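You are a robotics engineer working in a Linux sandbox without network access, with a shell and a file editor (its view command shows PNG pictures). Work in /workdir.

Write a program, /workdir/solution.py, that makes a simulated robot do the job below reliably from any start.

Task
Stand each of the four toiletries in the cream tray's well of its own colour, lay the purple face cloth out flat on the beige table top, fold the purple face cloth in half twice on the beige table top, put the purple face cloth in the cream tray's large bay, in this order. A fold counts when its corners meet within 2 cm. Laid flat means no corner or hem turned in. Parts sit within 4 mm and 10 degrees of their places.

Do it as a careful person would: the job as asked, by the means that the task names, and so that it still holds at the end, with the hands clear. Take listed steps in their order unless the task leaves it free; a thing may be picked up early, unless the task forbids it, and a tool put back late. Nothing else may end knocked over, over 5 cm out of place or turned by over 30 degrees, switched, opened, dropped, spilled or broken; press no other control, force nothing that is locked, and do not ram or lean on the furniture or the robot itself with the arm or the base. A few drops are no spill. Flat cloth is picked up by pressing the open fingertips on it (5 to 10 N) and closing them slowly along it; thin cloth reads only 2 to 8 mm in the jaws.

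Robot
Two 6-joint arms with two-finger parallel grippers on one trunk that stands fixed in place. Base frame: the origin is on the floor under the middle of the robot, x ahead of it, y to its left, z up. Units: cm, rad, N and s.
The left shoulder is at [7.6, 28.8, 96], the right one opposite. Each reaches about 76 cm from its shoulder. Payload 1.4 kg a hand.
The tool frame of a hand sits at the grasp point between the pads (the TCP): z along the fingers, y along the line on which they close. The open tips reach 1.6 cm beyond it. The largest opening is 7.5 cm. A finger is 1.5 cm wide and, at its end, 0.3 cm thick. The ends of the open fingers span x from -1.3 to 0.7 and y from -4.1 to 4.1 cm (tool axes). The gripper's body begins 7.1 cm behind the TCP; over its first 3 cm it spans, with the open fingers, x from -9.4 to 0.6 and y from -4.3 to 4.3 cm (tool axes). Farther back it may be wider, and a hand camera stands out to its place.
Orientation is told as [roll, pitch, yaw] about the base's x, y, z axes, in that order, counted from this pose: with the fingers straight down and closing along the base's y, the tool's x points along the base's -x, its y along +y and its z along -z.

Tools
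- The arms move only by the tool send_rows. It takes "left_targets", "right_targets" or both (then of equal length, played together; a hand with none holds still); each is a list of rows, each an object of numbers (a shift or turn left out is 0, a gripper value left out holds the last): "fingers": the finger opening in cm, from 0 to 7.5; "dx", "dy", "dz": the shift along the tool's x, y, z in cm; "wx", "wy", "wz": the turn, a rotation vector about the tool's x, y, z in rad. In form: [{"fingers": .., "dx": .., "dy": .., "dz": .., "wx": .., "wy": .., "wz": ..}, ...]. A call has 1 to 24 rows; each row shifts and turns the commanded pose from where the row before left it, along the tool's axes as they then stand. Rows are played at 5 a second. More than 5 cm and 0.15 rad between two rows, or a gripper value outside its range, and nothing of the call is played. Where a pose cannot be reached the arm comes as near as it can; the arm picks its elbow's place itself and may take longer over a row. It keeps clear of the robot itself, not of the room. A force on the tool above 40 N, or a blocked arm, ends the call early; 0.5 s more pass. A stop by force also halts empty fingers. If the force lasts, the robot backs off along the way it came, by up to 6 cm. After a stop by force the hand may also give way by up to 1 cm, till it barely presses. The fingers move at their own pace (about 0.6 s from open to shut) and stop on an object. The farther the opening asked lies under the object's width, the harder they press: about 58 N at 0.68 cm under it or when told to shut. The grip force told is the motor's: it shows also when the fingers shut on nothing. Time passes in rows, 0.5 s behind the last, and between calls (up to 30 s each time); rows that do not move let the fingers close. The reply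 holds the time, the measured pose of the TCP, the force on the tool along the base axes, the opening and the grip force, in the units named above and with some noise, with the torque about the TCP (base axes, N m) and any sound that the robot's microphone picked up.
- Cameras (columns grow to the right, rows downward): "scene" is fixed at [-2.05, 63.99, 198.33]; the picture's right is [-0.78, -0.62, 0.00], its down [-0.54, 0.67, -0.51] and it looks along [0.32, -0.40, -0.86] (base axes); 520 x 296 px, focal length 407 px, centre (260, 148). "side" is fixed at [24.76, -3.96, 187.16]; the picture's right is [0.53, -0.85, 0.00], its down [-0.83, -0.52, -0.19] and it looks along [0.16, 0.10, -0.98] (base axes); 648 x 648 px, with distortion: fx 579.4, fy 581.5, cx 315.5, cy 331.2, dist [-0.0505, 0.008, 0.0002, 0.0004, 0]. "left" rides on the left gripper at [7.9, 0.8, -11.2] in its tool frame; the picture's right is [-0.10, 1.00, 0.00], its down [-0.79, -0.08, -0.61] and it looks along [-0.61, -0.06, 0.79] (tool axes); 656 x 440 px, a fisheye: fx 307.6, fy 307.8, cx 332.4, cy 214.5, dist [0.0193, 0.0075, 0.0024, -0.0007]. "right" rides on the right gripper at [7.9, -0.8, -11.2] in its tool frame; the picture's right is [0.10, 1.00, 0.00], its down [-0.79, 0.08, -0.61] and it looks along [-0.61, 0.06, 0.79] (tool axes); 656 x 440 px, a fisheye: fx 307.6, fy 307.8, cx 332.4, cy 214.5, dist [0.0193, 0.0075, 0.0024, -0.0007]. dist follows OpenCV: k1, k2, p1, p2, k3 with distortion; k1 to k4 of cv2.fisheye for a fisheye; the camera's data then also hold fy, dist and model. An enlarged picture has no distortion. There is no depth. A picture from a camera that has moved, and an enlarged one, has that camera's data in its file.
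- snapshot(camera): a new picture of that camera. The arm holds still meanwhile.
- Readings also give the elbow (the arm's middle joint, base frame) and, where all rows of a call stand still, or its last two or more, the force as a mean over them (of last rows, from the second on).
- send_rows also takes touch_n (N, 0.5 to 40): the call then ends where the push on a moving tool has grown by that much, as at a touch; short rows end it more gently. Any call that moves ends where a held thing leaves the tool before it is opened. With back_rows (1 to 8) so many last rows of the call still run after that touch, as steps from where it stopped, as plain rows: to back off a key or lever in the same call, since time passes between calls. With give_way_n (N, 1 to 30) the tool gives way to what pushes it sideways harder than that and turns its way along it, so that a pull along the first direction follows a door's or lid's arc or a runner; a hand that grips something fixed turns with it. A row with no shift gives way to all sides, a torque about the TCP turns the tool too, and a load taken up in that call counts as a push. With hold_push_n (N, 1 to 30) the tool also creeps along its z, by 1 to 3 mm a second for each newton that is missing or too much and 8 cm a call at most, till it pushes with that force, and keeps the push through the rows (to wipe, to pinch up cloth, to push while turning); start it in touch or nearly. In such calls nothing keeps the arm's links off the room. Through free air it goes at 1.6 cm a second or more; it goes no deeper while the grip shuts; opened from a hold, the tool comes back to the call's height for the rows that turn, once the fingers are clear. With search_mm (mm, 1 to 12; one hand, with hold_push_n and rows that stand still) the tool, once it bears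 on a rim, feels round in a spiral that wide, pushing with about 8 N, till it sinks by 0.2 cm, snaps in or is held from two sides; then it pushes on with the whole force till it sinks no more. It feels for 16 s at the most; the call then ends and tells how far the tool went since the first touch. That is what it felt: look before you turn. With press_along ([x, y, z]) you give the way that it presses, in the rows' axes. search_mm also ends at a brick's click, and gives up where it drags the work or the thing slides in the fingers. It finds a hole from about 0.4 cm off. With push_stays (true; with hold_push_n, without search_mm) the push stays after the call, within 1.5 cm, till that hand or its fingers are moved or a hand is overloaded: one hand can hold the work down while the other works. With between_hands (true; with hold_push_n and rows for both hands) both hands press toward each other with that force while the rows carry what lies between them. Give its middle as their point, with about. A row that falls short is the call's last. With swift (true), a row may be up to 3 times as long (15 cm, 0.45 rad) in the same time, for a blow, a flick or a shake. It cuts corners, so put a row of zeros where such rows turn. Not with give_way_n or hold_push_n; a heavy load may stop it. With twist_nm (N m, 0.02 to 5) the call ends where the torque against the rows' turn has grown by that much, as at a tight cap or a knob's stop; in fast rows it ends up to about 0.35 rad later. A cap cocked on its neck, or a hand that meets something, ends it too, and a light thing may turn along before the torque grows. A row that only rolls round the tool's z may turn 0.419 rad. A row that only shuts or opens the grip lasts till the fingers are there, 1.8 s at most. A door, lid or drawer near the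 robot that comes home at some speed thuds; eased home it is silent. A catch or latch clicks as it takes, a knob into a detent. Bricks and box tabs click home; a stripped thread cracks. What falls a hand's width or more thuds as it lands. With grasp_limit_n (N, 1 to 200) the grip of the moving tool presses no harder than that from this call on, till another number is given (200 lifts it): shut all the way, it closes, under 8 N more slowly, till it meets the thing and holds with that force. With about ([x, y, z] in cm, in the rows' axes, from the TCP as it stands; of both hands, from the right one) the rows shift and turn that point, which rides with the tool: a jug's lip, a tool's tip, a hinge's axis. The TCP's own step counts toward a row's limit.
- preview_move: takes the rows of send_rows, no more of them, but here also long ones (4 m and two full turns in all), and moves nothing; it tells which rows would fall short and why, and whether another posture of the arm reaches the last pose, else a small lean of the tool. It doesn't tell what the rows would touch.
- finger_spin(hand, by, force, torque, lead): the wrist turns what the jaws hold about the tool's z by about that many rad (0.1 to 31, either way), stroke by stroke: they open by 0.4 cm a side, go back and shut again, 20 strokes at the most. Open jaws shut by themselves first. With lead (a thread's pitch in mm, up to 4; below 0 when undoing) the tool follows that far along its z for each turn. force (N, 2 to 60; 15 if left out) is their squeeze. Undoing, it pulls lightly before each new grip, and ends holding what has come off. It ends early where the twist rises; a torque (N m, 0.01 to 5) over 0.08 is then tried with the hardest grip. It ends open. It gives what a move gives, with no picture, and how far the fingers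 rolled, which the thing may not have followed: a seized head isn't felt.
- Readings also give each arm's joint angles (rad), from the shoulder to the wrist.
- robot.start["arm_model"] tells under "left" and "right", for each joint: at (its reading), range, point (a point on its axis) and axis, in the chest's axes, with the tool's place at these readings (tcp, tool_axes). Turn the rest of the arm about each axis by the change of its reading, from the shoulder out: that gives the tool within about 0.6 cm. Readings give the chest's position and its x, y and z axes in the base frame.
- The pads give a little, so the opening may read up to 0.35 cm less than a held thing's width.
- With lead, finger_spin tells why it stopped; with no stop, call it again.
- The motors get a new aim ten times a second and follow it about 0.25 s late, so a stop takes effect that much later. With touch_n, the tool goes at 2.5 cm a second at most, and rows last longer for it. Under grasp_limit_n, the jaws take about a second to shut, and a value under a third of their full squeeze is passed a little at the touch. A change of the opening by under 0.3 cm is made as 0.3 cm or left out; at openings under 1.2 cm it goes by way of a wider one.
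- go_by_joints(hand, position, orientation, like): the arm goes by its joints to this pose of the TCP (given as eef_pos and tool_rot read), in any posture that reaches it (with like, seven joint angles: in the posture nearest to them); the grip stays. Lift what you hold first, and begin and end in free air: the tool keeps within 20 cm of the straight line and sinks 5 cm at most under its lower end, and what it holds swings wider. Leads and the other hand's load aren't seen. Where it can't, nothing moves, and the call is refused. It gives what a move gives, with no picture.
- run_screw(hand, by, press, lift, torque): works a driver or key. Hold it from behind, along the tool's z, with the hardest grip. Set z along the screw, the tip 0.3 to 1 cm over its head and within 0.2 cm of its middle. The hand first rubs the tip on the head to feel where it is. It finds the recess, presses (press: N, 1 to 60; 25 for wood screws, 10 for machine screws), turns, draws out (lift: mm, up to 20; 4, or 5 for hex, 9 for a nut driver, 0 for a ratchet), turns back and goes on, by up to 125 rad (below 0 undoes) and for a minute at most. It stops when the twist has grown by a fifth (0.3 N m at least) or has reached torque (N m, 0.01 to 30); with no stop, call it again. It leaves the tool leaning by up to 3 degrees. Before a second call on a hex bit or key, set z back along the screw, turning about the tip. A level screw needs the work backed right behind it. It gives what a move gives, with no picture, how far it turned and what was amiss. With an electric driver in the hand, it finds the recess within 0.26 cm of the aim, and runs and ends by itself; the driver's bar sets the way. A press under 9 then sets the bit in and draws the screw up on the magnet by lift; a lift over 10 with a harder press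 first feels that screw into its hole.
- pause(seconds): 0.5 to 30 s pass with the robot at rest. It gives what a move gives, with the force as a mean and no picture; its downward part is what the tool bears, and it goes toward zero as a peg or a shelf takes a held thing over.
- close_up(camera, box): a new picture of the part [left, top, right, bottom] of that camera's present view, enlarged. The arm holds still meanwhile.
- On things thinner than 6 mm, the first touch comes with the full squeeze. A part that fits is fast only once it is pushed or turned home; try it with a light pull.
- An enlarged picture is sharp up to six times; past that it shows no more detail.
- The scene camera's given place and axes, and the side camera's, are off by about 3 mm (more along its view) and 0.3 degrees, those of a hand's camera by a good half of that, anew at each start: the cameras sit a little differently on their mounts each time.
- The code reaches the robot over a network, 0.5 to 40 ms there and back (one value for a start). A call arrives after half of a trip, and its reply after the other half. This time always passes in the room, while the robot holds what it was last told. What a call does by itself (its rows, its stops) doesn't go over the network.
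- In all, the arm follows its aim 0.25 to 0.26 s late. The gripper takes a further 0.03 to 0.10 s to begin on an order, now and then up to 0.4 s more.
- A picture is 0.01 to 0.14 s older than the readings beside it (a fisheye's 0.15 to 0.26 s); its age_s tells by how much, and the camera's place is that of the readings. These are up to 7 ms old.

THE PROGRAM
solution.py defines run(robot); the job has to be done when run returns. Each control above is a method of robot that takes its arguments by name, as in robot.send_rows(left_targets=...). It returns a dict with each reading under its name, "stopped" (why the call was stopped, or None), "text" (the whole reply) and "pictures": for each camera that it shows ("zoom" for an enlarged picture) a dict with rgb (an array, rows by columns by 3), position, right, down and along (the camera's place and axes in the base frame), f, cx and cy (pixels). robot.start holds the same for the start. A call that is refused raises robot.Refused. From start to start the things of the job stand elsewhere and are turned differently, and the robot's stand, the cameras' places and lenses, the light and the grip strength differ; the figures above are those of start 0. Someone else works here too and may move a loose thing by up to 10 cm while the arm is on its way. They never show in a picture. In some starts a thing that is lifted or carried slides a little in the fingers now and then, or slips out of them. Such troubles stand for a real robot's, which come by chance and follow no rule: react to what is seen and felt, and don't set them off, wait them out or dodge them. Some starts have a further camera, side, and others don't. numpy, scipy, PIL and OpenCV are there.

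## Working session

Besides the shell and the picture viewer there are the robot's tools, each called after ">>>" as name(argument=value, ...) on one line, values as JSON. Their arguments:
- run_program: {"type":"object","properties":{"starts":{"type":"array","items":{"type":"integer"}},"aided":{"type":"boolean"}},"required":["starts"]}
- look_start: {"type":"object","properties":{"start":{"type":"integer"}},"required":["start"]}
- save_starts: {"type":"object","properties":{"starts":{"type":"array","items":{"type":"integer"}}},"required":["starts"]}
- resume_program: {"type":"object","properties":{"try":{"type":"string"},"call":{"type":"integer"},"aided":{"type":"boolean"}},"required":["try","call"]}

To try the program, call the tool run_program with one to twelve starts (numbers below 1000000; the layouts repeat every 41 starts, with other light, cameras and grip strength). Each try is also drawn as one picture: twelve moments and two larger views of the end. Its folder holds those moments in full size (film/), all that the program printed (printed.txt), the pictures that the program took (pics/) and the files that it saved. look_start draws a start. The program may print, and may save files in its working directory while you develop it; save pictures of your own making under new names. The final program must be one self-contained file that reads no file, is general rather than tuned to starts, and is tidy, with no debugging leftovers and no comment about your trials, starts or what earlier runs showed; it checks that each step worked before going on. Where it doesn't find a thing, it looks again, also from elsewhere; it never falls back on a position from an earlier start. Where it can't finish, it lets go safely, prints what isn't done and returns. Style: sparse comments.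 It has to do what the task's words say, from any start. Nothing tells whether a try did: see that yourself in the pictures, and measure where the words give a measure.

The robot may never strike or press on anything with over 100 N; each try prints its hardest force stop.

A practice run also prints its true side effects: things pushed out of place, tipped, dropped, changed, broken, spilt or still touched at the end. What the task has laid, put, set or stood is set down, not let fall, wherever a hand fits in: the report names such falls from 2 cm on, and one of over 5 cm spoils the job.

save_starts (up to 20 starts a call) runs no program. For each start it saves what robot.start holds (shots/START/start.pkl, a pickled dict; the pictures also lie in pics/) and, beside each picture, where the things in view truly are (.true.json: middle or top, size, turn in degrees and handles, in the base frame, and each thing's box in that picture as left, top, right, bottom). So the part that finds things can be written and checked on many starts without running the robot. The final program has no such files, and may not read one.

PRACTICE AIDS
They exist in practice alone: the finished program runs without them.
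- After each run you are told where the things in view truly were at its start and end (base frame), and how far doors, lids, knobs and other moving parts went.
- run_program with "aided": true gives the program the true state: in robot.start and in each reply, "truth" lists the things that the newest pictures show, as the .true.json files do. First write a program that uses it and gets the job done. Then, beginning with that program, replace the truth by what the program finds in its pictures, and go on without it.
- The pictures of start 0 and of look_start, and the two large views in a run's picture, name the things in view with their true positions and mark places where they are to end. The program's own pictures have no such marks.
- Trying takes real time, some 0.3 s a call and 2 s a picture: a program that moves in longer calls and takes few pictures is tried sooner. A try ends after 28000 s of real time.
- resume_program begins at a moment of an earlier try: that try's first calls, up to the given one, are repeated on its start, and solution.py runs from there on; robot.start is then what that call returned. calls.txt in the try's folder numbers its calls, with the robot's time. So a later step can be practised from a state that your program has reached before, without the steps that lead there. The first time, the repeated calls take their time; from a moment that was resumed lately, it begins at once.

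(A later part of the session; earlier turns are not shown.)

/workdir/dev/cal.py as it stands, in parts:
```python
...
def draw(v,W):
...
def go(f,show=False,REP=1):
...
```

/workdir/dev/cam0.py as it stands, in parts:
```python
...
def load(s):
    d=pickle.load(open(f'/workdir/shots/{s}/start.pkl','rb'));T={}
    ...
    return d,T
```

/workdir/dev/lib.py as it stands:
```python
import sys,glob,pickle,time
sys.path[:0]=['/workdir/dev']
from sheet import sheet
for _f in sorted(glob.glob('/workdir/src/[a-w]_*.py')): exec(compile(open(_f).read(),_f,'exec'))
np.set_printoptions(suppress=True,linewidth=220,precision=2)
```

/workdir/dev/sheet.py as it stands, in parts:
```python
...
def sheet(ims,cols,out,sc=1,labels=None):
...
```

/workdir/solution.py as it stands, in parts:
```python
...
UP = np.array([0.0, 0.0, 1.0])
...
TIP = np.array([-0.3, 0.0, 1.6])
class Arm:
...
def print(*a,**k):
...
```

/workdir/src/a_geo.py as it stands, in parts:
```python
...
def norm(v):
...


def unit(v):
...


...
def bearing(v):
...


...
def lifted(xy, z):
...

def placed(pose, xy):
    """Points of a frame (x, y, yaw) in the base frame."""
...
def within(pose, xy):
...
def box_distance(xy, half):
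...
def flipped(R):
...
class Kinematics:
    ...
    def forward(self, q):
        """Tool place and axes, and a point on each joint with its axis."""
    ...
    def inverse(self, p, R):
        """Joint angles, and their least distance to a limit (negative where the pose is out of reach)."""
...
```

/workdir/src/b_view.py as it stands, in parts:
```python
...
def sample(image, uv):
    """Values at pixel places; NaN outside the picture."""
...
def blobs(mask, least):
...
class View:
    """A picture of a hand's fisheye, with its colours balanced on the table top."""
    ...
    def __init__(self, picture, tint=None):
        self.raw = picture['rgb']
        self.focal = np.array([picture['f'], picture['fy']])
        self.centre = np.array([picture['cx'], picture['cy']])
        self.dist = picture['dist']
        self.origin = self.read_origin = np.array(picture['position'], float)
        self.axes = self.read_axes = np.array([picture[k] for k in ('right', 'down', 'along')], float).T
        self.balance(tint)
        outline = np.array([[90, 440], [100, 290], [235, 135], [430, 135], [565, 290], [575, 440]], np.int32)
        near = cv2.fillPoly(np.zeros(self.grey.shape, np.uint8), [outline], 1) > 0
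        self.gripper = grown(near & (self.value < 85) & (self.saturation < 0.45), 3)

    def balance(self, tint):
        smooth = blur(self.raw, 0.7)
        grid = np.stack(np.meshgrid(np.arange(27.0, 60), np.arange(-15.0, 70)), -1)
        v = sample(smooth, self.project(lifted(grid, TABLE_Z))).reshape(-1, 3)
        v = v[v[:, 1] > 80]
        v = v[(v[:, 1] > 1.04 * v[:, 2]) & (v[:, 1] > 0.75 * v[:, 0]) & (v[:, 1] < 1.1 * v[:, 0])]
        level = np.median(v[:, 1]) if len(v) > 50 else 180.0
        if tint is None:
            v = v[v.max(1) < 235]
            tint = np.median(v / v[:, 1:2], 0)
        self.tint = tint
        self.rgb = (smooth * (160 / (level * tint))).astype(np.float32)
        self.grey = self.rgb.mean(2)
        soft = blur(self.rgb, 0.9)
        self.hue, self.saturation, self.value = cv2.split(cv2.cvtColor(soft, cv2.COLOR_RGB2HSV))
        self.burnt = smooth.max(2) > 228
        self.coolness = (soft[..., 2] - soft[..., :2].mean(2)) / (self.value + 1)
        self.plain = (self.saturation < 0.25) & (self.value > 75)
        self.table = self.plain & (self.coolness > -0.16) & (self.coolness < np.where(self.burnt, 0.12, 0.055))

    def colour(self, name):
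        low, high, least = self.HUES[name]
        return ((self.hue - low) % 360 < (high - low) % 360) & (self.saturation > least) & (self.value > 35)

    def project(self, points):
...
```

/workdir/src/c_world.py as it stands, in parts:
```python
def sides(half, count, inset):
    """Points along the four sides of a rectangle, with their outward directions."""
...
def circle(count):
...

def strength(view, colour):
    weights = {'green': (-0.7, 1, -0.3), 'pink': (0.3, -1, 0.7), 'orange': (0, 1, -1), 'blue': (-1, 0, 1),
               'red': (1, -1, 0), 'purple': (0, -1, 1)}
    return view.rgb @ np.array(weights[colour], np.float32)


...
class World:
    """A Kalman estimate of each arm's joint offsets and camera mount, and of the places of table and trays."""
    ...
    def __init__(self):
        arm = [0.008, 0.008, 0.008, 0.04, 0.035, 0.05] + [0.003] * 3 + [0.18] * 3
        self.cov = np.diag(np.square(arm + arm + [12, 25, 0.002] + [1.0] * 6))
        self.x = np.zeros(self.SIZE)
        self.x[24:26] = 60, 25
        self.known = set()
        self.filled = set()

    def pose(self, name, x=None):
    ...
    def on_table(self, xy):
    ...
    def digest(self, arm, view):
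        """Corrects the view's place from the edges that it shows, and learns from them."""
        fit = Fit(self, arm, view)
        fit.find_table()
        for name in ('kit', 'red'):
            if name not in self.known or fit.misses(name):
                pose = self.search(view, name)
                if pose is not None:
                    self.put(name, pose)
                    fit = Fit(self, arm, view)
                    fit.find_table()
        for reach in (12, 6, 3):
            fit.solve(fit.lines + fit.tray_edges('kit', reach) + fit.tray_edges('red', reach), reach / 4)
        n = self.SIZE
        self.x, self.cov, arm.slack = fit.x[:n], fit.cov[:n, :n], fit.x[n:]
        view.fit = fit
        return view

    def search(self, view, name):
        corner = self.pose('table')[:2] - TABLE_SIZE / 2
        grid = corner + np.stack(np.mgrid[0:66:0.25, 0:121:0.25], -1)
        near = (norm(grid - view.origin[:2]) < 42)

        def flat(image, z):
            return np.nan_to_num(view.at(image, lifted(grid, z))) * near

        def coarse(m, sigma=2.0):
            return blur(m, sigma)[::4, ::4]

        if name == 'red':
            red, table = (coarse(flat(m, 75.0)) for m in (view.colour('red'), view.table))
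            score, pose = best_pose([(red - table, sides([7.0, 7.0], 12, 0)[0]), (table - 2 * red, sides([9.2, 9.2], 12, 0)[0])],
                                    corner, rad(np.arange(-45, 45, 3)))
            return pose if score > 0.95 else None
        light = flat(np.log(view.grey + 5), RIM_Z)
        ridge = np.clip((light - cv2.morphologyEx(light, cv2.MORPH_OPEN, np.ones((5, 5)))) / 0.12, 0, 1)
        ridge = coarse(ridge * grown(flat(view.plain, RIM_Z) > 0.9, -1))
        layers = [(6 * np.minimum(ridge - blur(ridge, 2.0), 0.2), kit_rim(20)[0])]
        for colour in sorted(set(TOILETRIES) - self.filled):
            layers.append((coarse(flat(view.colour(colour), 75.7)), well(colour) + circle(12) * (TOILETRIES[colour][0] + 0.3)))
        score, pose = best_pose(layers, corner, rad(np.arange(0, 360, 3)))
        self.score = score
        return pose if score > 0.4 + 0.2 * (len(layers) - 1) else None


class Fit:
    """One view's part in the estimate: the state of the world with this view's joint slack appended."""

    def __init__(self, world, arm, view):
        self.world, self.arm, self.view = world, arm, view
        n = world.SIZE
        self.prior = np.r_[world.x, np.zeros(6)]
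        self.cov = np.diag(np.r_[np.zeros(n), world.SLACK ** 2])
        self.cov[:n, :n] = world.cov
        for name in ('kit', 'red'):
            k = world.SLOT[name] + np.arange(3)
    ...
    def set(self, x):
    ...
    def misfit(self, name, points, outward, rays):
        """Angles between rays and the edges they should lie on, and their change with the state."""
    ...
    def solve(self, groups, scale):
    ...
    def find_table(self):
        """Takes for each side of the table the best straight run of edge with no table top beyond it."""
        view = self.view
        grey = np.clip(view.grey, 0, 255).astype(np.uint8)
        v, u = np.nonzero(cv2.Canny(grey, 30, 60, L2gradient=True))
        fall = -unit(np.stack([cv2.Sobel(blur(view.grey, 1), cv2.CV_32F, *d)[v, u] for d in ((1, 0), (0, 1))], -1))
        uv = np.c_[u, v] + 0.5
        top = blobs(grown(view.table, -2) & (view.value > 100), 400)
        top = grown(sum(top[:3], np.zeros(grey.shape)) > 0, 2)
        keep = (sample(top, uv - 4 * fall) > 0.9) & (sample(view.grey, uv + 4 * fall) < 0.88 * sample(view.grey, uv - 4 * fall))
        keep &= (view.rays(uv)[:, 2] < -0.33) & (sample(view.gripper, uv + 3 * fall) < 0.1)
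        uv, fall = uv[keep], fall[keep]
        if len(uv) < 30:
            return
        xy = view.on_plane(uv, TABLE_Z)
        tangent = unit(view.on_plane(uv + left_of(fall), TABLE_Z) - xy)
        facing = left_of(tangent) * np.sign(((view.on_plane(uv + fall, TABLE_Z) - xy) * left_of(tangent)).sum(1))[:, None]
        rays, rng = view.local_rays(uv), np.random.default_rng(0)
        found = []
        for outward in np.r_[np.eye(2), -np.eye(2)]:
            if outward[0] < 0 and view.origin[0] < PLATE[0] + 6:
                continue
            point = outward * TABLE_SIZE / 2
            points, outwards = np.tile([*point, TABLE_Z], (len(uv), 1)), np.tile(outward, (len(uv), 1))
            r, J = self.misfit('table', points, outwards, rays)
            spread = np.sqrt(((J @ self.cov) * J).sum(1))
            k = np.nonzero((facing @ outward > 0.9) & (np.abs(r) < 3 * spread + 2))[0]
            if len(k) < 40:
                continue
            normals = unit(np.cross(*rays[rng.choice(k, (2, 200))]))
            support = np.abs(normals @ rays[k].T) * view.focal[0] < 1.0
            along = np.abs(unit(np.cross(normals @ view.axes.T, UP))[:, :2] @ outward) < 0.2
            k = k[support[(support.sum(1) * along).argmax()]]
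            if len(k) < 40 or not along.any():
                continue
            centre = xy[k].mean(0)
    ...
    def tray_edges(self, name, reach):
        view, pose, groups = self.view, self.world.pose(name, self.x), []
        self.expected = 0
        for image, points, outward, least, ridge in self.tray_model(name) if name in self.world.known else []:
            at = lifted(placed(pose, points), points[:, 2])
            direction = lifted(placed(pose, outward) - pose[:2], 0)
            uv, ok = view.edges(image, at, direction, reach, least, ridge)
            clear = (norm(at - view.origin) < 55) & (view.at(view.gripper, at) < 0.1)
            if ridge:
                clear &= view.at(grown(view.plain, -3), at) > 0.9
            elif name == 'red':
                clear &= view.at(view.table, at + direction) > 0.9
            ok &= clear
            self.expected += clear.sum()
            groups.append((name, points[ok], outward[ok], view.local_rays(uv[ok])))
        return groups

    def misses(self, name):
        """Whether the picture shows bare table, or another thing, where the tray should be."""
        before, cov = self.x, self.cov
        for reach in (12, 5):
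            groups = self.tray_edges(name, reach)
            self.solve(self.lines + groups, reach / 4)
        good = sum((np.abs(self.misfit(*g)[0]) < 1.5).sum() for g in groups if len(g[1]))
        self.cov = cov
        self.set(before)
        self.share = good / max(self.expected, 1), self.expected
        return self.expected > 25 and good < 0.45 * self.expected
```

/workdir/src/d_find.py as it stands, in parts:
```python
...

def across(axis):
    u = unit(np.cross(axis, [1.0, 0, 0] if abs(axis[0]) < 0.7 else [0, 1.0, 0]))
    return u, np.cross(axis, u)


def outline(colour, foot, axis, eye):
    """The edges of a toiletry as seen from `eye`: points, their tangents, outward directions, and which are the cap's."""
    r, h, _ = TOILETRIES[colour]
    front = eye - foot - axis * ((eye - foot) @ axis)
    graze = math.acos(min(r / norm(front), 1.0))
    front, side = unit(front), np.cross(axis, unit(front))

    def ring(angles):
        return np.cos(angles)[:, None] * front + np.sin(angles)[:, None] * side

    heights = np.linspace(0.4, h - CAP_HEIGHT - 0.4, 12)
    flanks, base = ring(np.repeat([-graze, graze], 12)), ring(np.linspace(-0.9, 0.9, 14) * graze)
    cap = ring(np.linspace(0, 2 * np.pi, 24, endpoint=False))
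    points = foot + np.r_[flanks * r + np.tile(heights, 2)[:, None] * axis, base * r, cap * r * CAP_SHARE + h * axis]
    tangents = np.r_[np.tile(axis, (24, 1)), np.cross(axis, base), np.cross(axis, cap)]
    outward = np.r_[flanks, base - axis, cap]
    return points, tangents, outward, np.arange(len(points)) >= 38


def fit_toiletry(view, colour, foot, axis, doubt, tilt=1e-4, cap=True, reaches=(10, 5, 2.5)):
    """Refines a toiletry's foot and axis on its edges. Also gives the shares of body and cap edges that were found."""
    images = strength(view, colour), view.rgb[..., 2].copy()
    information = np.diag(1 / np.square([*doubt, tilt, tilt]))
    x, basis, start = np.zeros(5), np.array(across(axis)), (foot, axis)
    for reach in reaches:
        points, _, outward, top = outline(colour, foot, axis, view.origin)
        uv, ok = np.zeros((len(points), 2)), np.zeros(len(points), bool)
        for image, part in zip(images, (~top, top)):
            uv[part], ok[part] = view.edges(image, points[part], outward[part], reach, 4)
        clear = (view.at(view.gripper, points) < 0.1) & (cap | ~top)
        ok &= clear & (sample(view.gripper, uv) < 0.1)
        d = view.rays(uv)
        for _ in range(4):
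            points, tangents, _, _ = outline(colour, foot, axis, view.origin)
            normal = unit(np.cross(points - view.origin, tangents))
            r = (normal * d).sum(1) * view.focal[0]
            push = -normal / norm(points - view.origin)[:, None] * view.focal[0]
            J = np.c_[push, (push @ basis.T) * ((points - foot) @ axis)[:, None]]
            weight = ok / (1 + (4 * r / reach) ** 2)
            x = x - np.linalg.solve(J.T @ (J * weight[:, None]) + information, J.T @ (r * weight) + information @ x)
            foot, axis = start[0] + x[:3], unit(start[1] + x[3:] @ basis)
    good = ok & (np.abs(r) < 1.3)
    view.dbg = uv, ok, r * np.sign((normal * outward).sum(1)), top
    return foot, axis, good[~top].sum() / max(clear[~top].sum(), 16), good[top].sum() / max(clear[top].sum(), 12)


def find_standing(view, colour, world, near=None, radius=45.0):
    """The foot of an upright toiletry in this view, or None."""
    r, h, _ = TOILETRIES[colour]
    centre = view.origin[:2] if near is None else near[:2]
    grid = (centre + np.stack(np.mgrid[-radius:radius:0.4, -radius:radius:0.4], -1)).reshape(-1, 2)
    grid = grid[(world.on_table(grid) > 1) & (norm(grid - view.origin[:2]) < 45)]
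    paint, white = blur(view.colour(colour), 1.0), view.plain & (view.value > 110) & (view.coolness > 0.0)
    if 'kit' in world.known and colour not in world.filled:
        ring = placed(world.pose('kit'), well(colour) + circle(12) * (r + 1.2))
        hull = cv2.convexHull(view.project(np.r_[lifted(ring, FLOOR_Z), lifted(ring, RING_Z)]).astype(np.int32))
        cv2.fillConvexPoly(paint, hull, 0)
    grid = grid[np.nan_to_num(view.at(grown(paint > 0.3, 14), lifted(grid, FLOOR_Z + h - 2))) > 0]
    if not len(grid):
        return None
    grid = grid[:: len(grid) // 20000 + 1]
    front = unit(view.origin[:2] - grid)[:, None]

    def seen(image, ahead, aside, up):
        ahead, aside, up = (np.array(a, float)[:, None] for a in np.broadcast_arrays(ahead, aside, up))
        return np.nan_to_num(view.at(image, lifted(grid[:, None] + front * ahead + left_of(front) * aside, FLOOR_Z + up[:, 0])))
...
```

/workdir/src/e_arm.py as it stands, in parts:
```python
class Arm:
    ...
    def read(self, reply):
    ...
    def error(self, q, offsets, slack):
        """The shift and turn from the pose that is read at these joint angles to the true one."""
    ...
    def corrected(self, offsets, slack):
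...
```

```bash
cd /workdir; cat > dev/t.py <<'E'
exec(open('/workdir/dev/cal.py').read().split("if __name__")[0])
ims=[]
for r in (12,39,14,1,2,28):
  f=f'runs/007_start{r}/log.pkl';L=pickle.load(open(f,'rb'));W=World();s=L['start'];A={n:Arm(n,s,W) for n in('left','right')}
  E=[(i,e) for i,e in enumerate(L['log']) if e['kind'] in A]
  for k,(i,e) in enumerate(E):
    a=A[e['kind']];a.read_p,a.read_R,a.read_q=e['p'],e['R'],e['q'];v=View(e['pic'],a.tint);a.tint=v.tint
    if k<len(E)-3: W.digest(a,v);continue
    W.SLACK=np.full(6,.04);F=Fit(W,a,v);F.find_table()
    for reach in (25,20,12,6,3): F.solve(F.lines+F.tray_edges('red',reach)+F.tray_edges('kit',reach),reach/4)
    v.fit=F;print(r,i,e['q'],[len(g[1]) for g in F.lines],np.degrees(F.x[-6:]).round(1),np.degrees(np.sqrt(np.diag(F.cov)[-6:])).round(1),e['F'])
    if k==len(E)-1: ims.append(draw(v,W))
sheet(ims,3,'view/m.png',.8)
E
python3 dev/t.py
```

```text
12 17 [0.74 0.43 1.34 1.37 1.57 0.56] [23] [-1.2  0.4 -0.3 -0.2  1.1 -1.4] [0.5 1.  1.4 0.9 0.3 0.6] [ 2.3 -0.6  0.1]
12 18 [0.52 0.64 1.28 0.98 1.66 0.33] [] [-0.4 -1.1 -0.2  0.4  0.  -0.7] [1.1 1.  1.7 1.2 1.  1.2] [-3.2  1.9 -0.3]
12 19 [ 0.68  0.8   0.86  1.48  1.57 -0.54] [32] [-3.5 -3.2 -0.1  4.1  0.  -2.1] [0.9 1.6 1.8 1.2 1.3 0.6] [-1.3  1.1  0. ]
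39 17 [0.73 0.43 1.34 1.37 1.57 0.56] [35] [-0.7 -0.1  0.1 -0.1  1.1 -1.1] [0.5 0.7 0.9 0.6 0.3 0.5] [-1.8  1.8  0. ]
39 18 [0.51 0.64 1.26 0.98 1.66 0.33] [] [ 0.4 -0.6 -0.1  0.5  1.2  0.2] [0.6 1.6 1.6 1.2 0.8 0.8] [ 6.8 -4.4  1.3]
39 19 [ 0.69  0.79  0.88  1.47  1.57 -0.53] [45] [ 0.2  0.1  0.8  1.3 -0.5  0.5] [1.7 2.2 2.  1.5 1.9 1.8] [ 4.2 -3.8  0.7]
14 18 [0.73 0.43 1.33 1.38 1.57 0.56] [17] [-0.  -0.   0.1 -0.2  0.5  0.1] [0.3 0.5 0.7 0.4 0.2 0.3] [-2.1  1.8 -1.2]
14 19 [0.51 0.65 1.26 0.98 1.65 0.33] [16] [-2.2 -0.4  3.5  3.3 11.1 -3.3] [0.5 1.7 1.6 1.8 0.4 0.6] [-3.7  0.8  0.5]
14 20 [ 0.69  0.8   0.86  1.48  1.57 -0.53] [40] [ 0.1  0.4 -0.7  0.4  0.6  0.4] [0.4 1.  1.6 0.9 0.4 0.4] [-2.1  2.1 -1.3]
1 15 [0.73 0.43 1.33 1.38 1.57 0.55] [42] [-2.9  2.2 -0.5 -1.3 -1.8 -4.9] [0.5 0.8 1.2 0.8 0.4 0.7] [-1.6  2.2 -1.3]
1 16 [0.51 0.64 1.28 0.98 1.66 0.33] [] [-0.  -0.1 -0.2 -0.2  0.1 -0.3] [1.  1.9 1.7 2.  2.1 1.2] [-8.3  3.  -2.1]
1 17 [ 0.68  0.8   0.86  1.48  1.57 -0.53] [48, 38] [ 0.1  0.4 -0.2 -0.2  1.1  0.1] [0.4 0.8 1.5 0.9 0.3 0.4] [-1.8  2.  -0.8]
2 18 [0.74 0.42 1.35 1.37 1.57 0.56] [] [ 0.7  0.4  0.3 -0.6  1.4  0.8] [0.4 0.7 1.  0.6 0.3 0.4] [-2.8  3.1 -1. ]
2 19 [0.52 0.64 1.27 0.99 1.65 0.33] [] [ 0.5 -0.   0.3 -0.2  1.1  0.5] [0.3 0.7 1.3 1.  0.4 0.3] [-8.4  6.3 -1.9]
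2 20 [ 0.69  0.79  0.87  1.48  1.57 -0.53] [30] [-0.2  0.3  0.1  0.1  0.7  0.2] [1.  1.4 1.8 1.2 1.4 0.9] [-1.9  2.1  0.1]
28 18 [0.74 0.43 1.33 1.37 1.57 0.56] [] [0.1 0.1 0.  0.  0.4 0.1] [0.4 0.6 1.  0.8 0.5 0.5] [-1.9  1.8  0. ]
28 19 [0.52 0.63 1.29 0.98 1.66 0.33] [44, 29] [ 2.4 -0.   2.   0.1 -1.7 -2.5] [0.5 0.5 0.9 0.7 0.5 0.7] [-3.1  1.1 -0.3]
28 20 [ 0.69  0.8   0.86  1.48  1.57 -0.53] [51] [-0.   0.2 -0.4  0.2  0.4  0.3] [0.4 1.  1.6 1.  0.4 0.4] [-2.4  2.7 -0.5]
```

View /workdir/view/m.png

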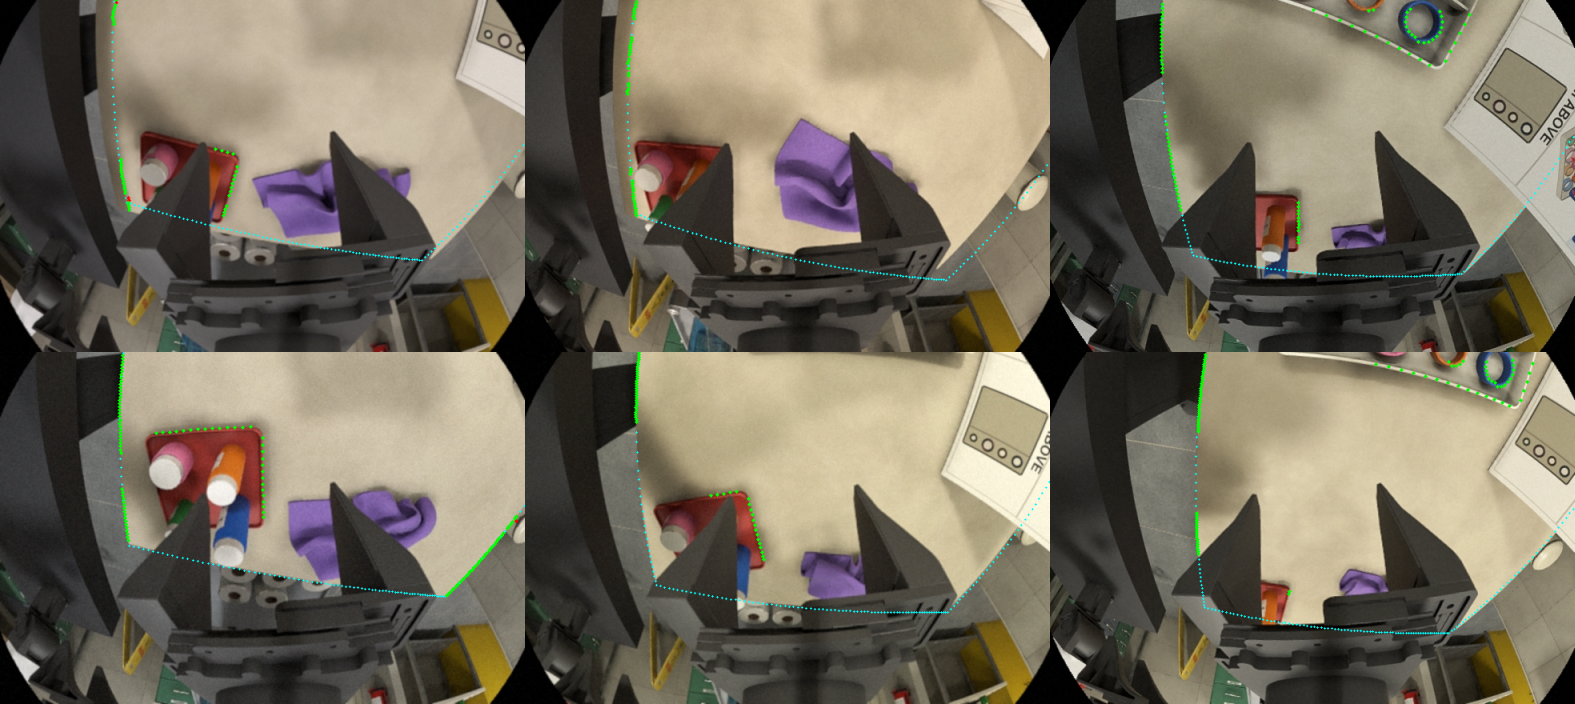

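```bash
cd /workdir; python3 - <<'E'
s=open('src/c_world.py').read()
s=s.replace("""        keep = (sample(top, uv - 4 * fall) > 0.9) & (sample(view.grey, uv + 4 * fall) < 0.88 * sample(view.grey, uv - 4 * fall))
""","""        dimmed = sample(view.grey, uv + 4 * fall) / sample(view.grey, uv - 4 * fall)
        keep = (sample(top, uv - 4 * fall) > 0.9) & (dimmed < np.where(sample(view.coolness, uv + 4 * fall) > 0.02, 0.85, 0.35))
""")
s=s.replace("""            if outward[0] < 0 and view.origin[0] < PLATE[0] + 6:
                continue
""","")
s=s.replace("""            k = np.nonzero((facing @ outward > 0.9) & (np.abs(r) < 3 * spread + 2))[0]
""","""            by_stand = (outward[0] < 0) & ((view.origin[0] < PLATE[0] + 6) | (xy[:, 0] < PLATE[0] + 1.5))
            k = np.nonzero((facing @ outward > 0.9) & (np.abs(r) < 3 * spread + 2) & ~by_stand)[0]
""")
open('src/c_world.py','w').write(s)
E
python3 dev/cal.py | cut -c1-90; rm dev/views.pkl; python3 dev/bot.py | tail -n +13
```

```text
start1/ 0.3s table [ 0.17 -0.11] kit [0.21 0.11] 0.1 red [ 0.11 -0.04] 0.2 L [-0.2  0.1  0
start12 0.3s table [-1.01 -0.08] kit [0.11 0.03] -0.3 red [-0.09 -0.1 ] -0.0 L [-0.5  0.  
start14 0.3s table [0.05 0.09] kit [-0.02  0.08] -0.2 red [0.07 0.03] 0.1 L [ 0.3  0.1  0.
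start17 0.3s table [ 0.09 -0.08] kit [ 0.05 -0.03] -0.2 red [ 0.01 -0.2 ] -0.2 L [ 0.1 -0.
start2/ 0.3s table [ 0.1 -0. ] kit [0.19 0.11] -0.3 red [-0.05 -0.25] 0.1 L [ 0.5 -0.1 -0.
start21 0.3s table [0.05 0.11] kit [ 0.09 -0.04] -0.2 red [0.05 0.01] -0.4 L [ 0.2 -0.3 -0
start27 0.3s table [ 0.26 -0.16] kit [ 0.22 -0.12] -0.3 red [ 0.22 -0.16] 0.1 L [ 0.3 -0.2
start28 0.3s table [0.15 0.12] kit [0.13 0.13] -0.1 red [-0.03 -0.02] -0.2 L [-0.2  0.   0
start33 0.3s table [-0.03  0.09] kit [-0.1   0.26] 0.1 red [-0.13 -0.26] 0.1 L [-0.5  0.5 
start39 0.2s table [-0.24 -0.16] kit [ 0.23 -0.16] 0.1 red [ 0.12 -0.15] -0.5 L [ 0.  -0.1
start40 0.2s table [0.28 0.06] kit [0.17 0.22] -0.2 red [ 0.23 -0.05] -0.3 L [-0.4  0.1  0
start7/ 0.3s table [ 1.06 -0.08] kit [0.14 0.05] 0.0 red [ 0.02 -0.24] 0.1 L [ 0.5  0.2  0
miss start14 9 green None
miss start14 18 pink [1.18 0.68 1.   0.05 1.  ]
miss start17 7 green None
miss start21 7 green None
miss start28 9 green None
miss start33 9 green None
miss start40 9 green None
miss start40 18 pink [1.32 0.82 1.   0.13 1.  ]
miss start40 19 pink [0.67 0.35 0.62 0.   0.53]
miss start7/ 17 pink None
miss start7/ 18 pink [1.35 0.91 0.88 0.   0.67]
blue 69 [-0.01 -0.08] [0.19 0.11] [ 0.01 -0.06 -0.01  1.12  0.62  1.    0.91  1.  ] [0.76 0.26 0.98 0.5  0.82]
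orange 77 [ 0.01 -0.08] [0.13 0.11] [-0.01 -0.05 -0.01  1.33  0.85  1.    0.79  0.96] [1.01 0.54 0.84 0.57 0.7 ]
pink 52 [-0.03 -0.02] [0.13 0.08] [ 0.01 -0.06  0.01  0.97  0.51  1.    0.63  1.  ] [0.67 0.27 0.87 0.39 0.77]
green 50 [-0.05 -0.08] [0.16 0.09] [ 0.   -0.06  0.    0.94  0.44  1.    1.    1.  ] [0.86 0.36 0.99 0.62 0.81]
0.04742294452229484
```

```bash
cd /workdir; wc -l src/*.py; cat src/e_arm.py
python3 - <<'E'
import pickle,numpy as np
L=pickle.load(open('dev/layouts.pkl','rb'))
for s,l in L.items(): print(s,np.round(l['tray']).astype(int),np.round(l['red']).astype(int),np.round(l['leaf']).astype(int),l['table'][0]-40,l['table'][1]-61,np.round(np.array(l['cloth'])[3,:2]).astype(int))
E
```

```text
  152 src/a_geo.py
  115 src/b_view.py
  281 src/c_world.py
   94 src/d_find.py
   31 src/e_arm.py
  673 total


class Arm:
    """One arm's readings, and where its hand truly is once the joint offsets are allowed for."""

    def __init__(self, name, start, world):
        self.name, self.world = name, world
        self.kin = Kinematics(start['arm_model'][name], np.array(start['chest position']))
        self.slack, self.tint = np.zeros(6), None
        # The offsets tilt the hand but leave its grasp point true at a pose in the middle of the reach.
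        self.middle = self.kin.inverse(lifted(self.kin.base + [33, 0], 90), DOWN)[0]
        p, _, points, axes = self.kin.forward(self.middle)
        self.zeroing = np.cross(axes, p - points).T
        self.read(start)

    def read(self, reply):
        n = self.name
        self.read_p = np.array(reply[n + '_eef_pos'], float)
        self.read_R = Rotation.from_euler('xyz', reply[n + '_tool_rot']).as_matrix() @ DOWN
        self.read_q = np.array(reply[n + '_joint angles'])[Kinematics.JOINTS]
        self.opening = reply[n + '_opening']
        self.force = np.array(reply.get(n + '_mean force', reply[n + '_contact_force']))

    def error(self, q, offsets, slack):
        """The shift and turn from the pose that is read at these joint angles to the true one."""
        p, R, _, _ = self.kin.forward(np.array([q, q + offsets + slack, self.middle, self.middle + offsets]))
        return p[1] - p[0] - (p[3] - p[2]), R[1] @ R[0].T

    def corrected(self, offsets, slack):
        shift, rotation = self.error(self.read_q, offsets, slack)
        return self.read_p + shift, rotation @ self.read_R
0 [  49   29 -165] [ 37 -26 -83] [81 25  0] 24.5 -38.0 [ 53 -22]
1 [  40   57 -103] [ 34  -6 -75] [78 49 18] 19.5 -23.0 [46 -6]
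2 [42 34 16] [ 32 -16 -70] [74 26  5] 19.5 -33.0 [ 49 -16]
3 [ 40  58 -90] [  33  -11 -106] [76 46 -7] 19.5 -23.0 [43 -5]
4 [  42   38 -169] [ 34 -20 -95] [77 45  6] 19.5 -33.0 [ 53 -18]
5 [46 30 10] [ 31 -22 -88] [76 38 -3] 19.5 -33.0 [ 46 -17]
6 [ 43  38 -79] [ 37 -28 -90] [75 29  3] 19.5 -43.0 [ 47 -28]
7 [40 38 12] [ 34 -12 -67] [75 48 12] 19.5 -28.0 [48 -8]
8 [ 38  44 -81] [  30  -19 -100] [70 44 -6] 14.5 -33.0 [ 44 -20]
9 [ 44  63 -85] [ 33  -1 -77] [ 78  42 -12] 19.5 -18.0 [48  2]
10 [ 43  35 -81] [ 34 -29 -73] [76 24 -9] 19.5 -43.0 [ 46 -14]
11 [48 40  6] [  36  -27 -101] [82 31  3] 24.5 -38.0 [ 49 -23]
12 [38 52  9] [ 30 -15 -94] [72 36  8] 14.5 -28.0 [ 41 -12]
13 [ 47  30 -74] [ 36 -33 -97] [83 14  6] 24.5 -48.0 [ 51 -25]
14 [ 42  26 -99] [ 36 -25 -81] [ 76  20 -12] 19.5 -43.0 [ 50 -24]
15 [ 40  48 -78] [  28  -11 -102] [71 31  3] 14.5 -28.0 [48 -7]
16 [ 43  55 -89] [ 36  -8 -88] [78 39  0] 19.5 -23.0 [46 -7]
17 [ 40  57 -99] [ 34 -10 -77] [ 77  36 -18] 19.5 -23.0 [45 -8]
18 [46 39  9] [ 34 -23 -91] [79 29 -6] 24.5 -38.0 [ 48 -22]
19 [ 35  59 -78] [ 30 -13 -96] [72 41  6] 14.5 -28.0 [ 40 -13]
20 [ 47  44 -87] [ 33 -16 -99] [77 44  3] 19.5 -33.0 [51 -9]
21 [ 44  64 -68] [ 35  -5 -74] [75 48 -3] 19.5 -18.0 [47 10]
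22 [ 42  43 168] [ 31 -12 -87] [77 33 12] 19.5 -28.0 [45 -8]
23 [ 40  58 -80] [ 34 -13 -98] [75 35  3] 19.5 -28.0 [50 -4]
24 [ 43  50 179] [ 30 -14 -76] [72 38 -5] 14.5 -28.0 [ 38 -15]
25 [  51   34 -167] [ 36 -26 -74] [82 22  0] 24.5 -38.0 [ 54 -24]
26 [  48   31 -172] [ 36 -24 -86] [82 32  6] 24.5 -38.0 [ 50 -15]
27 [49 56 -5] [ 40  -5 -82] [82 43 -9] 24.5 -18.0 [49  5]
28 [ 47  29 -80] [ 37 -38 -87] [80 28 -6] 24.5 -48.0 [ 54 -21]
29 [ 36  52 -80] [ 26 -13 -92] [71 33  5] 14.5 -28.0 [42  0]
30 [ 37  34 161] [ 31 -18 -88] [72 36  0] 14.5 -33.0 [ 40 -14]
31 [46 48 -4] [ 40 -20 -85] [ 81  25 -18] 24.5 -33.0 [51 -7]
32 [ 45  41 169] [ 33 -21 -91] [78 43  9] 19.5 -33.0 [ 47 -12]
33 [42 42 73] [ 31 -21 -96] [ 78  38 -12] 19.5 -33.0 [50 -8]
34 [  36   53 -101] [ 30 -13 -97] [72 29  2] 14.5 -28.0 [ 49 -16]
35 [ 39  40 -92] [  34  -26 -109] [78 22  6] 19.5 -43.0 [ 43 -27]
36 [ 48  30 -80] [ 36 -34 -88] [82 16  6] 24.5 -48.0 [ 51 -22]
37 [ 41  41 -95] [ 30 -20 -76] [72 22  1] 14.5 -38.0 [ 43 -18]
38 [39 37  1] [  33  -20 -109] [78 31 15] 19.5 -33.0 [ 50 -14]
39 [ 38  53 -24] [ 28 -15 -80] [71 49  0] 14.5 -28.0 [44  1]
40 [50 24 78] [ 36 -26 -87] [82 25  3] 24.5 -38.0 [ 50 -19]
```

```bash
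cd /workdir; python3 - <<'E'
s=open('src/c_world.py').read()
s=s.replace("""        self.known = set()
        self.filled = set()
""","""        self.known, self.filled = set(), set()
        self.standing = {}
        self.cells = np.stack(np.mgrid[20:100, -60:110], -1) + 0.5
        self.free, self.taken = np.zeros((2,) + self.cells.shape[:2])
        self.limit = np.full(self.cells.shape[1], 100.0)
""")
s=s.replace("""        fit = Fit(self, arm, view)
        fit.find_table()
        for name in ('kit', 'red'):
            if name not in self.known or fit.misses(name):
""","""        fit = Fit(self, arm, view)
        upright = [(colour, foot, UP) for colour, foot in self.standing.items()]
        for colour, foot, axis in upright + ([arm.load()] if arm.held else []):
            view.hidden |= view.covered(cylinder(colour, foot, axis, 0.3))
        fit.find_table()
        for name in ('kit', 'red'):
            if name not in self.known or fit.misses(name):
""")
s=s.replace("""        view.fit = fit
        return view
""","""        view.fit = fit
        view.confirms = {name for name in self.known if fit.agreement(name) > 0.5}
        self.map(view)
        return view

    def map(self, view):
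        \"\"\"Notes how far ahead the table top is clear of the leaflet and the like.\"\"\"
        at = lifted(self.cells, TABLE_Z)
        sharp = (norm(self.cells - view.origin[:2]) < 2.2 * (view.origin[2] - TABLE_Z)) & (self.on_table(self.cells) > 2)
        self.free += sharp & (view.at(view.table & ~view.paper, at) > 0.9)
        if 'kit' in self.known:
            for z in (TABLE_Z, RIM_Z + 0.5):
                through = view.origin[:2] + (self.cells - view.origin[:2]) * (view.origin[2] - z) / (view.origin[2] - TABLE_Z)
                sharp &= box_distance(within(self.pose('kit'), through), KIT_HALF) > 1
            self.taken += sharp & (view.at(view.paper & ~view.hidden, at) > 0.9)
        parts = blobs(ndimage.binary_closing(self.taken > self.free, iterations=2), 150)
        taken = np.any(parts, 0) if parts else np.zeros(self.free.shape, bool)
        self.limit = ndimage.minimum_filter1d(np.where(taken, self.cells[..., 0] - 0.5, 100.0).min(0), 5)

    def ahead(self, xy):
        \"\"\"How much clear table top lies ahead of these places.\"\"\"
        return np.interp(xy[..., 1], self.cells[0, :, 1], self.limit) - xy[..., 0]

    def clearance(self, points, ignore=()):
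        \"\"\"Distance from each point to the nearest thing above the table top.\"\"\"
        xy, z = points[..., :2], points[..., 2]

        def prism(aside, top):
            return norm(np.maximum(np.stack([aside, z - top], -1), 0)) + np.minimum(np.maximum(aside, z - top), 0)

        gaps = [prism(xy[..., 0] - PLATE[0], PLATE[2]),
                np.maximum((self.ahead(xy) + 0.45 * (z - TABLE_Z)) * 0.9, z - TABLE_Z - 28)]
        beside = within(self.pose('table'), xy) + TABLE_SIZE / 2
        gaps += [prism(np.maximum(beside[..., 1] + 5, 8 - beside[..., 0]), 88), prism(np.maximum(beside[..., 1] + 11, 15 - beside[..., 0]), 114)]
        if 'kit' in self.known:
            local = within(self.pose('kit'), xy)
            walls = np.minimum(np.abs(box_distance(local, KIT_HALF - 0.15)), box_distance(local - [5.75, 0], [0, KIT_HALF[1]]))
            gaps.append(prism(walls - 0.15, RIM_Z))
        if 'red' in self.known and 'red' not in ignore:
            gaps.append(prism(box_distance(within(self.pose('red'), xy), RED_HALF), 75.2))
        for colour, foot in self.standing.items():
            if colour not in ignore:
                gaps.append(prism(norm(xy - foot[:2]) - TOILETRIES[colour][0], foot[2] + TOILETRIES[colour][1]))
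        return np.min(gaps, 0)
""")
s=s.replace("""def strength(view""","""def across(axis):
    u = unit(np.cross(axis, [1.0, 0, 0] if abs(axis[0]) < 0.7 else [0, 1.0, 0]))
    return np.array([u, np.cross(axis, u)])


def cylinder(colour, foot, axis, margin):
    r, h, _ = TOILETRIES[colour]
    ring = foot + circle(12) @ across(axis) * (r + margin)
    return np.concatenate([ring + axis * s for s in (-margin, h / 2, h + margin)])


def strength(view""")
s=s.replace("sample(view.gripper, uv + 3 * fall)","sample(view.hidden, uv + 3 * fall)").replace("(view.at(view.gripper, at) < 0.1)","(view.at(view.hidden, at) < 0.1)")
a=s.index("    def misses(self")
s=s[:a]+'''    def agreement(self, name):
        """The share of a tray's edges in plain view that lie where they should."""
        good = sum((np.abs(self.misfit(*g)[0]) < 1.5).sum() for g in self.tray_edges(name, 3) if len(g[1]))
        return good / max(self.expected, 25)

    def misses(self, name):
        """Whether the tray's place is in view but the tray is not there."""
        before, cov = self.x, self.cov
        for reach in (12, 5):
            self.solve(self.lines + self.tray_edges(name, reach), reach / 4)
        missing = self.agreement(name) < 0.45 and self.expected > 25
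        self.cov = cov
        self.set(before)
        return missing
'''
open('src/c_world.py','w').write(s)
s=open('src/b_view.py').read()
s=s.replace("""(self.saturation < 0.45), 3)
""","""(self.saturation < 0.45), 3)
        self.hidden = self.gripper.copy()
""")
s=s.replace("""    def colour(self""","""    def covered(self, points):
        hull = cv2.convexHull(self.project(points).astype(np.int32))
        return cv2.fillConvexPoly(np.zeros(self.grey.shape, np.uint8), hull, 1) > 0

    def colour(self""")
s=s.replace("""np.where(self.burnt, 0.12, 0.055))
""","""np.where(self.burnt, 0.12, 0.055))
        self.paper = self.plain & (self.value > 110) & np.where(self.burnt, smooth.min(2) > 0.93 * smooth.max(2), self.coolness > 0.06)
""")
open('src/b_view.py','w').write(s)
s=open('src/d_find.py').read()
a=s.index("def across");b=s.index("def outline");s=s[:a]+s[b:]
s=s.replace("np.array(across(axis))","across(axis)")
s=s.replace("""        hull = cv2.convexHull(view.project(np.r_[lifted(ring, FLOOR_Z), lifted(ring, RING_Z)]).astype(np.int32))
        cv2.fillConvexPoly(paint, hull, 0)
""","""        paint[view.covered(np.r_[lifted(ring, FLOOR_Z), lifted(ring, RING_Z)])] = 0
""")
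open('src/d_find.py','w').write(s)
s=open('src/e_arm.py').read()
s=s.replace("self.slack, self.tint = np.zeros(6), None","self.slack, self.tint, self.held, self.aim = np.zeros(6), None, None, None")
s=s.replace("class Arm:",'''def hand_shape(opening):
    """Balls (x, y, z, radius) that cover the hand, in tool axes."""
    balls = [(x, side * (opening / 2 + 0.08 * back), 1.6 - back, 0.3) for back in (0.3, 1.6, 3.1, 4.6, 6.1, 7.6)
             for x in np.linspace(0.4, -0.9 - 0.5 * back, 2 + int(back / 2.5)) for side in (-1, 1)]
    balls += [(x, y, -8.1, 1.0) for x in np.linspace(-8.4, -0.4, 5) for y in np.linspace(-3.6, 3.6, 5)]
    balls += [(x, y, -11.5, 2.2) for x in (-7.4, -4.4, -1.4) for y in (-4, 0, 4)]
    return np.array(balls + [(-4.1, 0, -15, 4.5), (-4.1, 0, -21, 5), (3.5, 0, -13, 2), (7.9, 0, -11.2, 2.8)])


class Arm:''')
s+='''
    @property
    def pose(self):
        return self.corrected(self.world.offsets(self.name), self.slack)

    @property
    def tip(self):
        p, R = self.pose
        return p + R @ TIP

    def heading(self, p):
        return bearing(np.asarray(p)[..., :2] - self.kin.base)

    def as_read(self, p, R):
        """What the readings will be when the hand truly has this pose."""
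        offsets = self.world.offsets(self.name)
        q, margin = self.kin.inverse(p, R)
        shift, rotation = self.error(q - offsets if margin > -0.5 else self.read_q, offsets, self.slack)
        return p - shift, rotation.T @ R

    def load(self):
        colour, foot, axis = self.held
        p, R = self.pose
        return colour, p + R @ foot, R @ axis

    def hold(self, colour, foot, axis):
        p, R = self.pose
        self.held = colour, R.T @ (foot - p), R.T @ axis

    def balls(self, p, R, q, opening):
        shape = hand_shape(opening)
        joints = self.kin.forward(q)[2]
        forearm = joints[..., 3:4, :] + (joints[..., 2:3, :] - joints[..., 3:4, :]) * np.linspace(0, 1, 5)[:, None]
        centres = np.concatenate([p[..., None, :] + shape[:, :3] @ flipped(R), forearm], -2)
        return centres, np.r_[shape[:, 3], [4.5] * 5]

    def room(self, p, R, opening, ignore=(), elbow=0.8, loaded=False):
        """The clearance of hand and forearm at these poses; far below zero where they are out of easy reach."""
        q, margin = self.kin.inverse(p, R)
        p = np.broadcast_to(p, q.shape[:-1] + (3,))
        centres, radii = self.balls(p, R, q, opening)
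        gaps = self.world.clearance(centres, ignore) - radii
        gaps = np.where(radii > 0.5, np.minimum(gaps, centres[..., 2] - radii - TABLE_Z), gaps).min(-1)
        stand = np.maximum(centres[..., 0] - PLATE[0], centres[..., 2] - PLATE[2]) - radii
        gaps = np.where(stand.min(-1) > 1.2, gaps, np.minimum(gaps, -1))
        if loaded and self.held:
            r, h, _ = TOILETRIES[self.held[0]]
            spine = self.held[1] + np.linspace(0, h, 5)[:, None] * self.held[2]
            hull = (spine[:, None] + circle(8) @ across(self.held[2]) * r).reshape(-1, 3)
            hull = p[..., None, :] + hull @ flipped(R)
            gaps = np.minimum(gaps, np.minimum(self.world.clearance(hull, ignore), hull[..., 2] - TABLE_Z).min(-1))
        read = q - self.world.offsets(self.name)
        free = np.minimum(read - self.kin.range[:, 0], self.kin.range[:, 1] - read).min(-1)
        return np.where((np.minimum(margin, free) > 0.03) & (q[..., 2] > elbow), gaps, -99.0)

    def route(self, p, R, opening):
        """Poses that lead up, over and down to the goal with the most room; None if all ways are blocked."""
        here, best = self.pose, (0.3, None)
        for lift in (0, 2, 4, 7, 10, 14, 18, 22):
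            level = max(min(here[0][2], p[2]) + lift, 0)
            ends = np.array([lifted(here[0], max(level, here[0][2])), lifted(p, max(level, p[2]))])
            q, margin = self.kin.inverse(ends, np.array([here[1], R]))
            if margin[1] < 0 or margin[0] < -0.5:
                continue
            count = 2 + int(max(norm(ends[1] - ends[0]) / 3, np.abs(q[1] - q[0]).max() / 0.12))
            way = self.kin.forward(q[0] + (q[1] - q[0]) * np.linspace(0, 1, count + 1)[1:, None])[:2]
            gap = self.room(*way, opening, elbow=0.6, loaded=True)
            gap = np.where(way[0][:, 2] > ends[:, 2].min() - 1.5, gap, -1)
            gap = min(gap[:-1].min(), gap[-1] + 1, 2.5)
            if gap > best[0] + 0.2:
                best = gap, [(ends[0], here[1])] + list(zip(*way)) + [(p, R)]
            if gap >= 2.5:
                break
        return best[1]
'''
open('src/e_arm.py','w').write(s)
E
cat > dev/t.py <<'E'
exec(open('/workdir/dev/cal.py').read().split("if __name__")[0])
LL=pickle.load(open('dev/layouts.pkl','rb'));ims=[]
for f in sorted(glob.glob('runs/007*/log.pkl')):
    W,T,out=go(f);im=np.zeros(W.free.shape+(3,),np.uint8);im[...,1]=np.clip(W.free*40,0,160);im[...,2]=np.clip(W.taken*80,0,255);im[W.taken>W.free]=(0,0,255)
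    im=cv2.resize(im,None,fx=3,fy=3,interpolation=0)
    for j,x in enumerate(W.limit): cv2.circle(im,(j*3+1,int((x-20)*3)),1,(255,255,255),-1)
    l=T.get('leaflet');lf=np.array([*l['centre'][:2],rad(l['yaw']+90)]) if l else None
    if l:
        for u in placed(lf,sides([9.65,21],20,0)[0]): cv2.circle(im,(int((u[1]+60)*3),int((u[0]-20)*3)),1,(255,200,0),-1)
    ims.append(im)
sheet(ims,3,'view/m.png')
E
python3 dev/t.py | cut -c1-90
```

```text
start1/ 0.4s table [ 0.17 -0.11] kit [0.21 0.11] 0.1 red [ 0.11 -0.04] 0.2 L [-0.2  0.1  0
start12 0.3s table [-1.01 -0.08] kit [0.11 0.03] -0.3 red [-0.09 -0.1 ] -0.0 L [-0.5  0.  
start14 0.4s table [0.05 0.09] kit [-0.02  0.08] -0.2 red [0.07 0.03] 0.1 L [ 0.3  0.1  0.
start17 0.4s table [ 0.09 -0.08] kit [ 0.05 -0.03] -0.2 red [ 0.01 -0.2 ] -0.2 L [ 0.1 -0.
start2/ 0.4s table [ 0.1 -0. ] kit [0.19 0.11] -0.3 red [-0.05 -0.25] 0.1 L [ 0.5 -0.1 -0.
start21 0.4s table [0.05 0.11] kit [ 0.09 -0.04] -0.2 red [0.05 0.01] -0.4 L [ 0.2 -0.3 -0
start27 0.5s table [ 0.26 -0.16] kit [ 0.22 -0.12] -0.3 red [ 0.22 -0.16] 0.1 L [ 0.3 -0.2
start28 0.4s table [0.15 0.12] kit [0.13 0.13] -0.1 red [-0.03 -0.02] -0.2 L [-0.2  0.   0
start33 0.4s table [-0.03  0.09] kit [-0.1   0.26] 0.1 red [-0.13 -0.26] 0.1 L [-0.5  0.5 
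start39 0.3s table [-0.24 -0.16] kit [ 0.23 -0.16] 0.1 red [ 0.12 -0.15] -0.5 L [ 0.  -0.1
start40 0.4s table [0.28 0.06] kit [0.17 0.22] -0.2 red [ 0.23 -0.05] -0.3 L [-0.4  0.1  0
start7/ 0.4s table [ 1.06 -0.08] kit [0.14 0.05] 0.0 red [ 0.02 -0.24] 0.1 L [ 0.5  0.2  0
```

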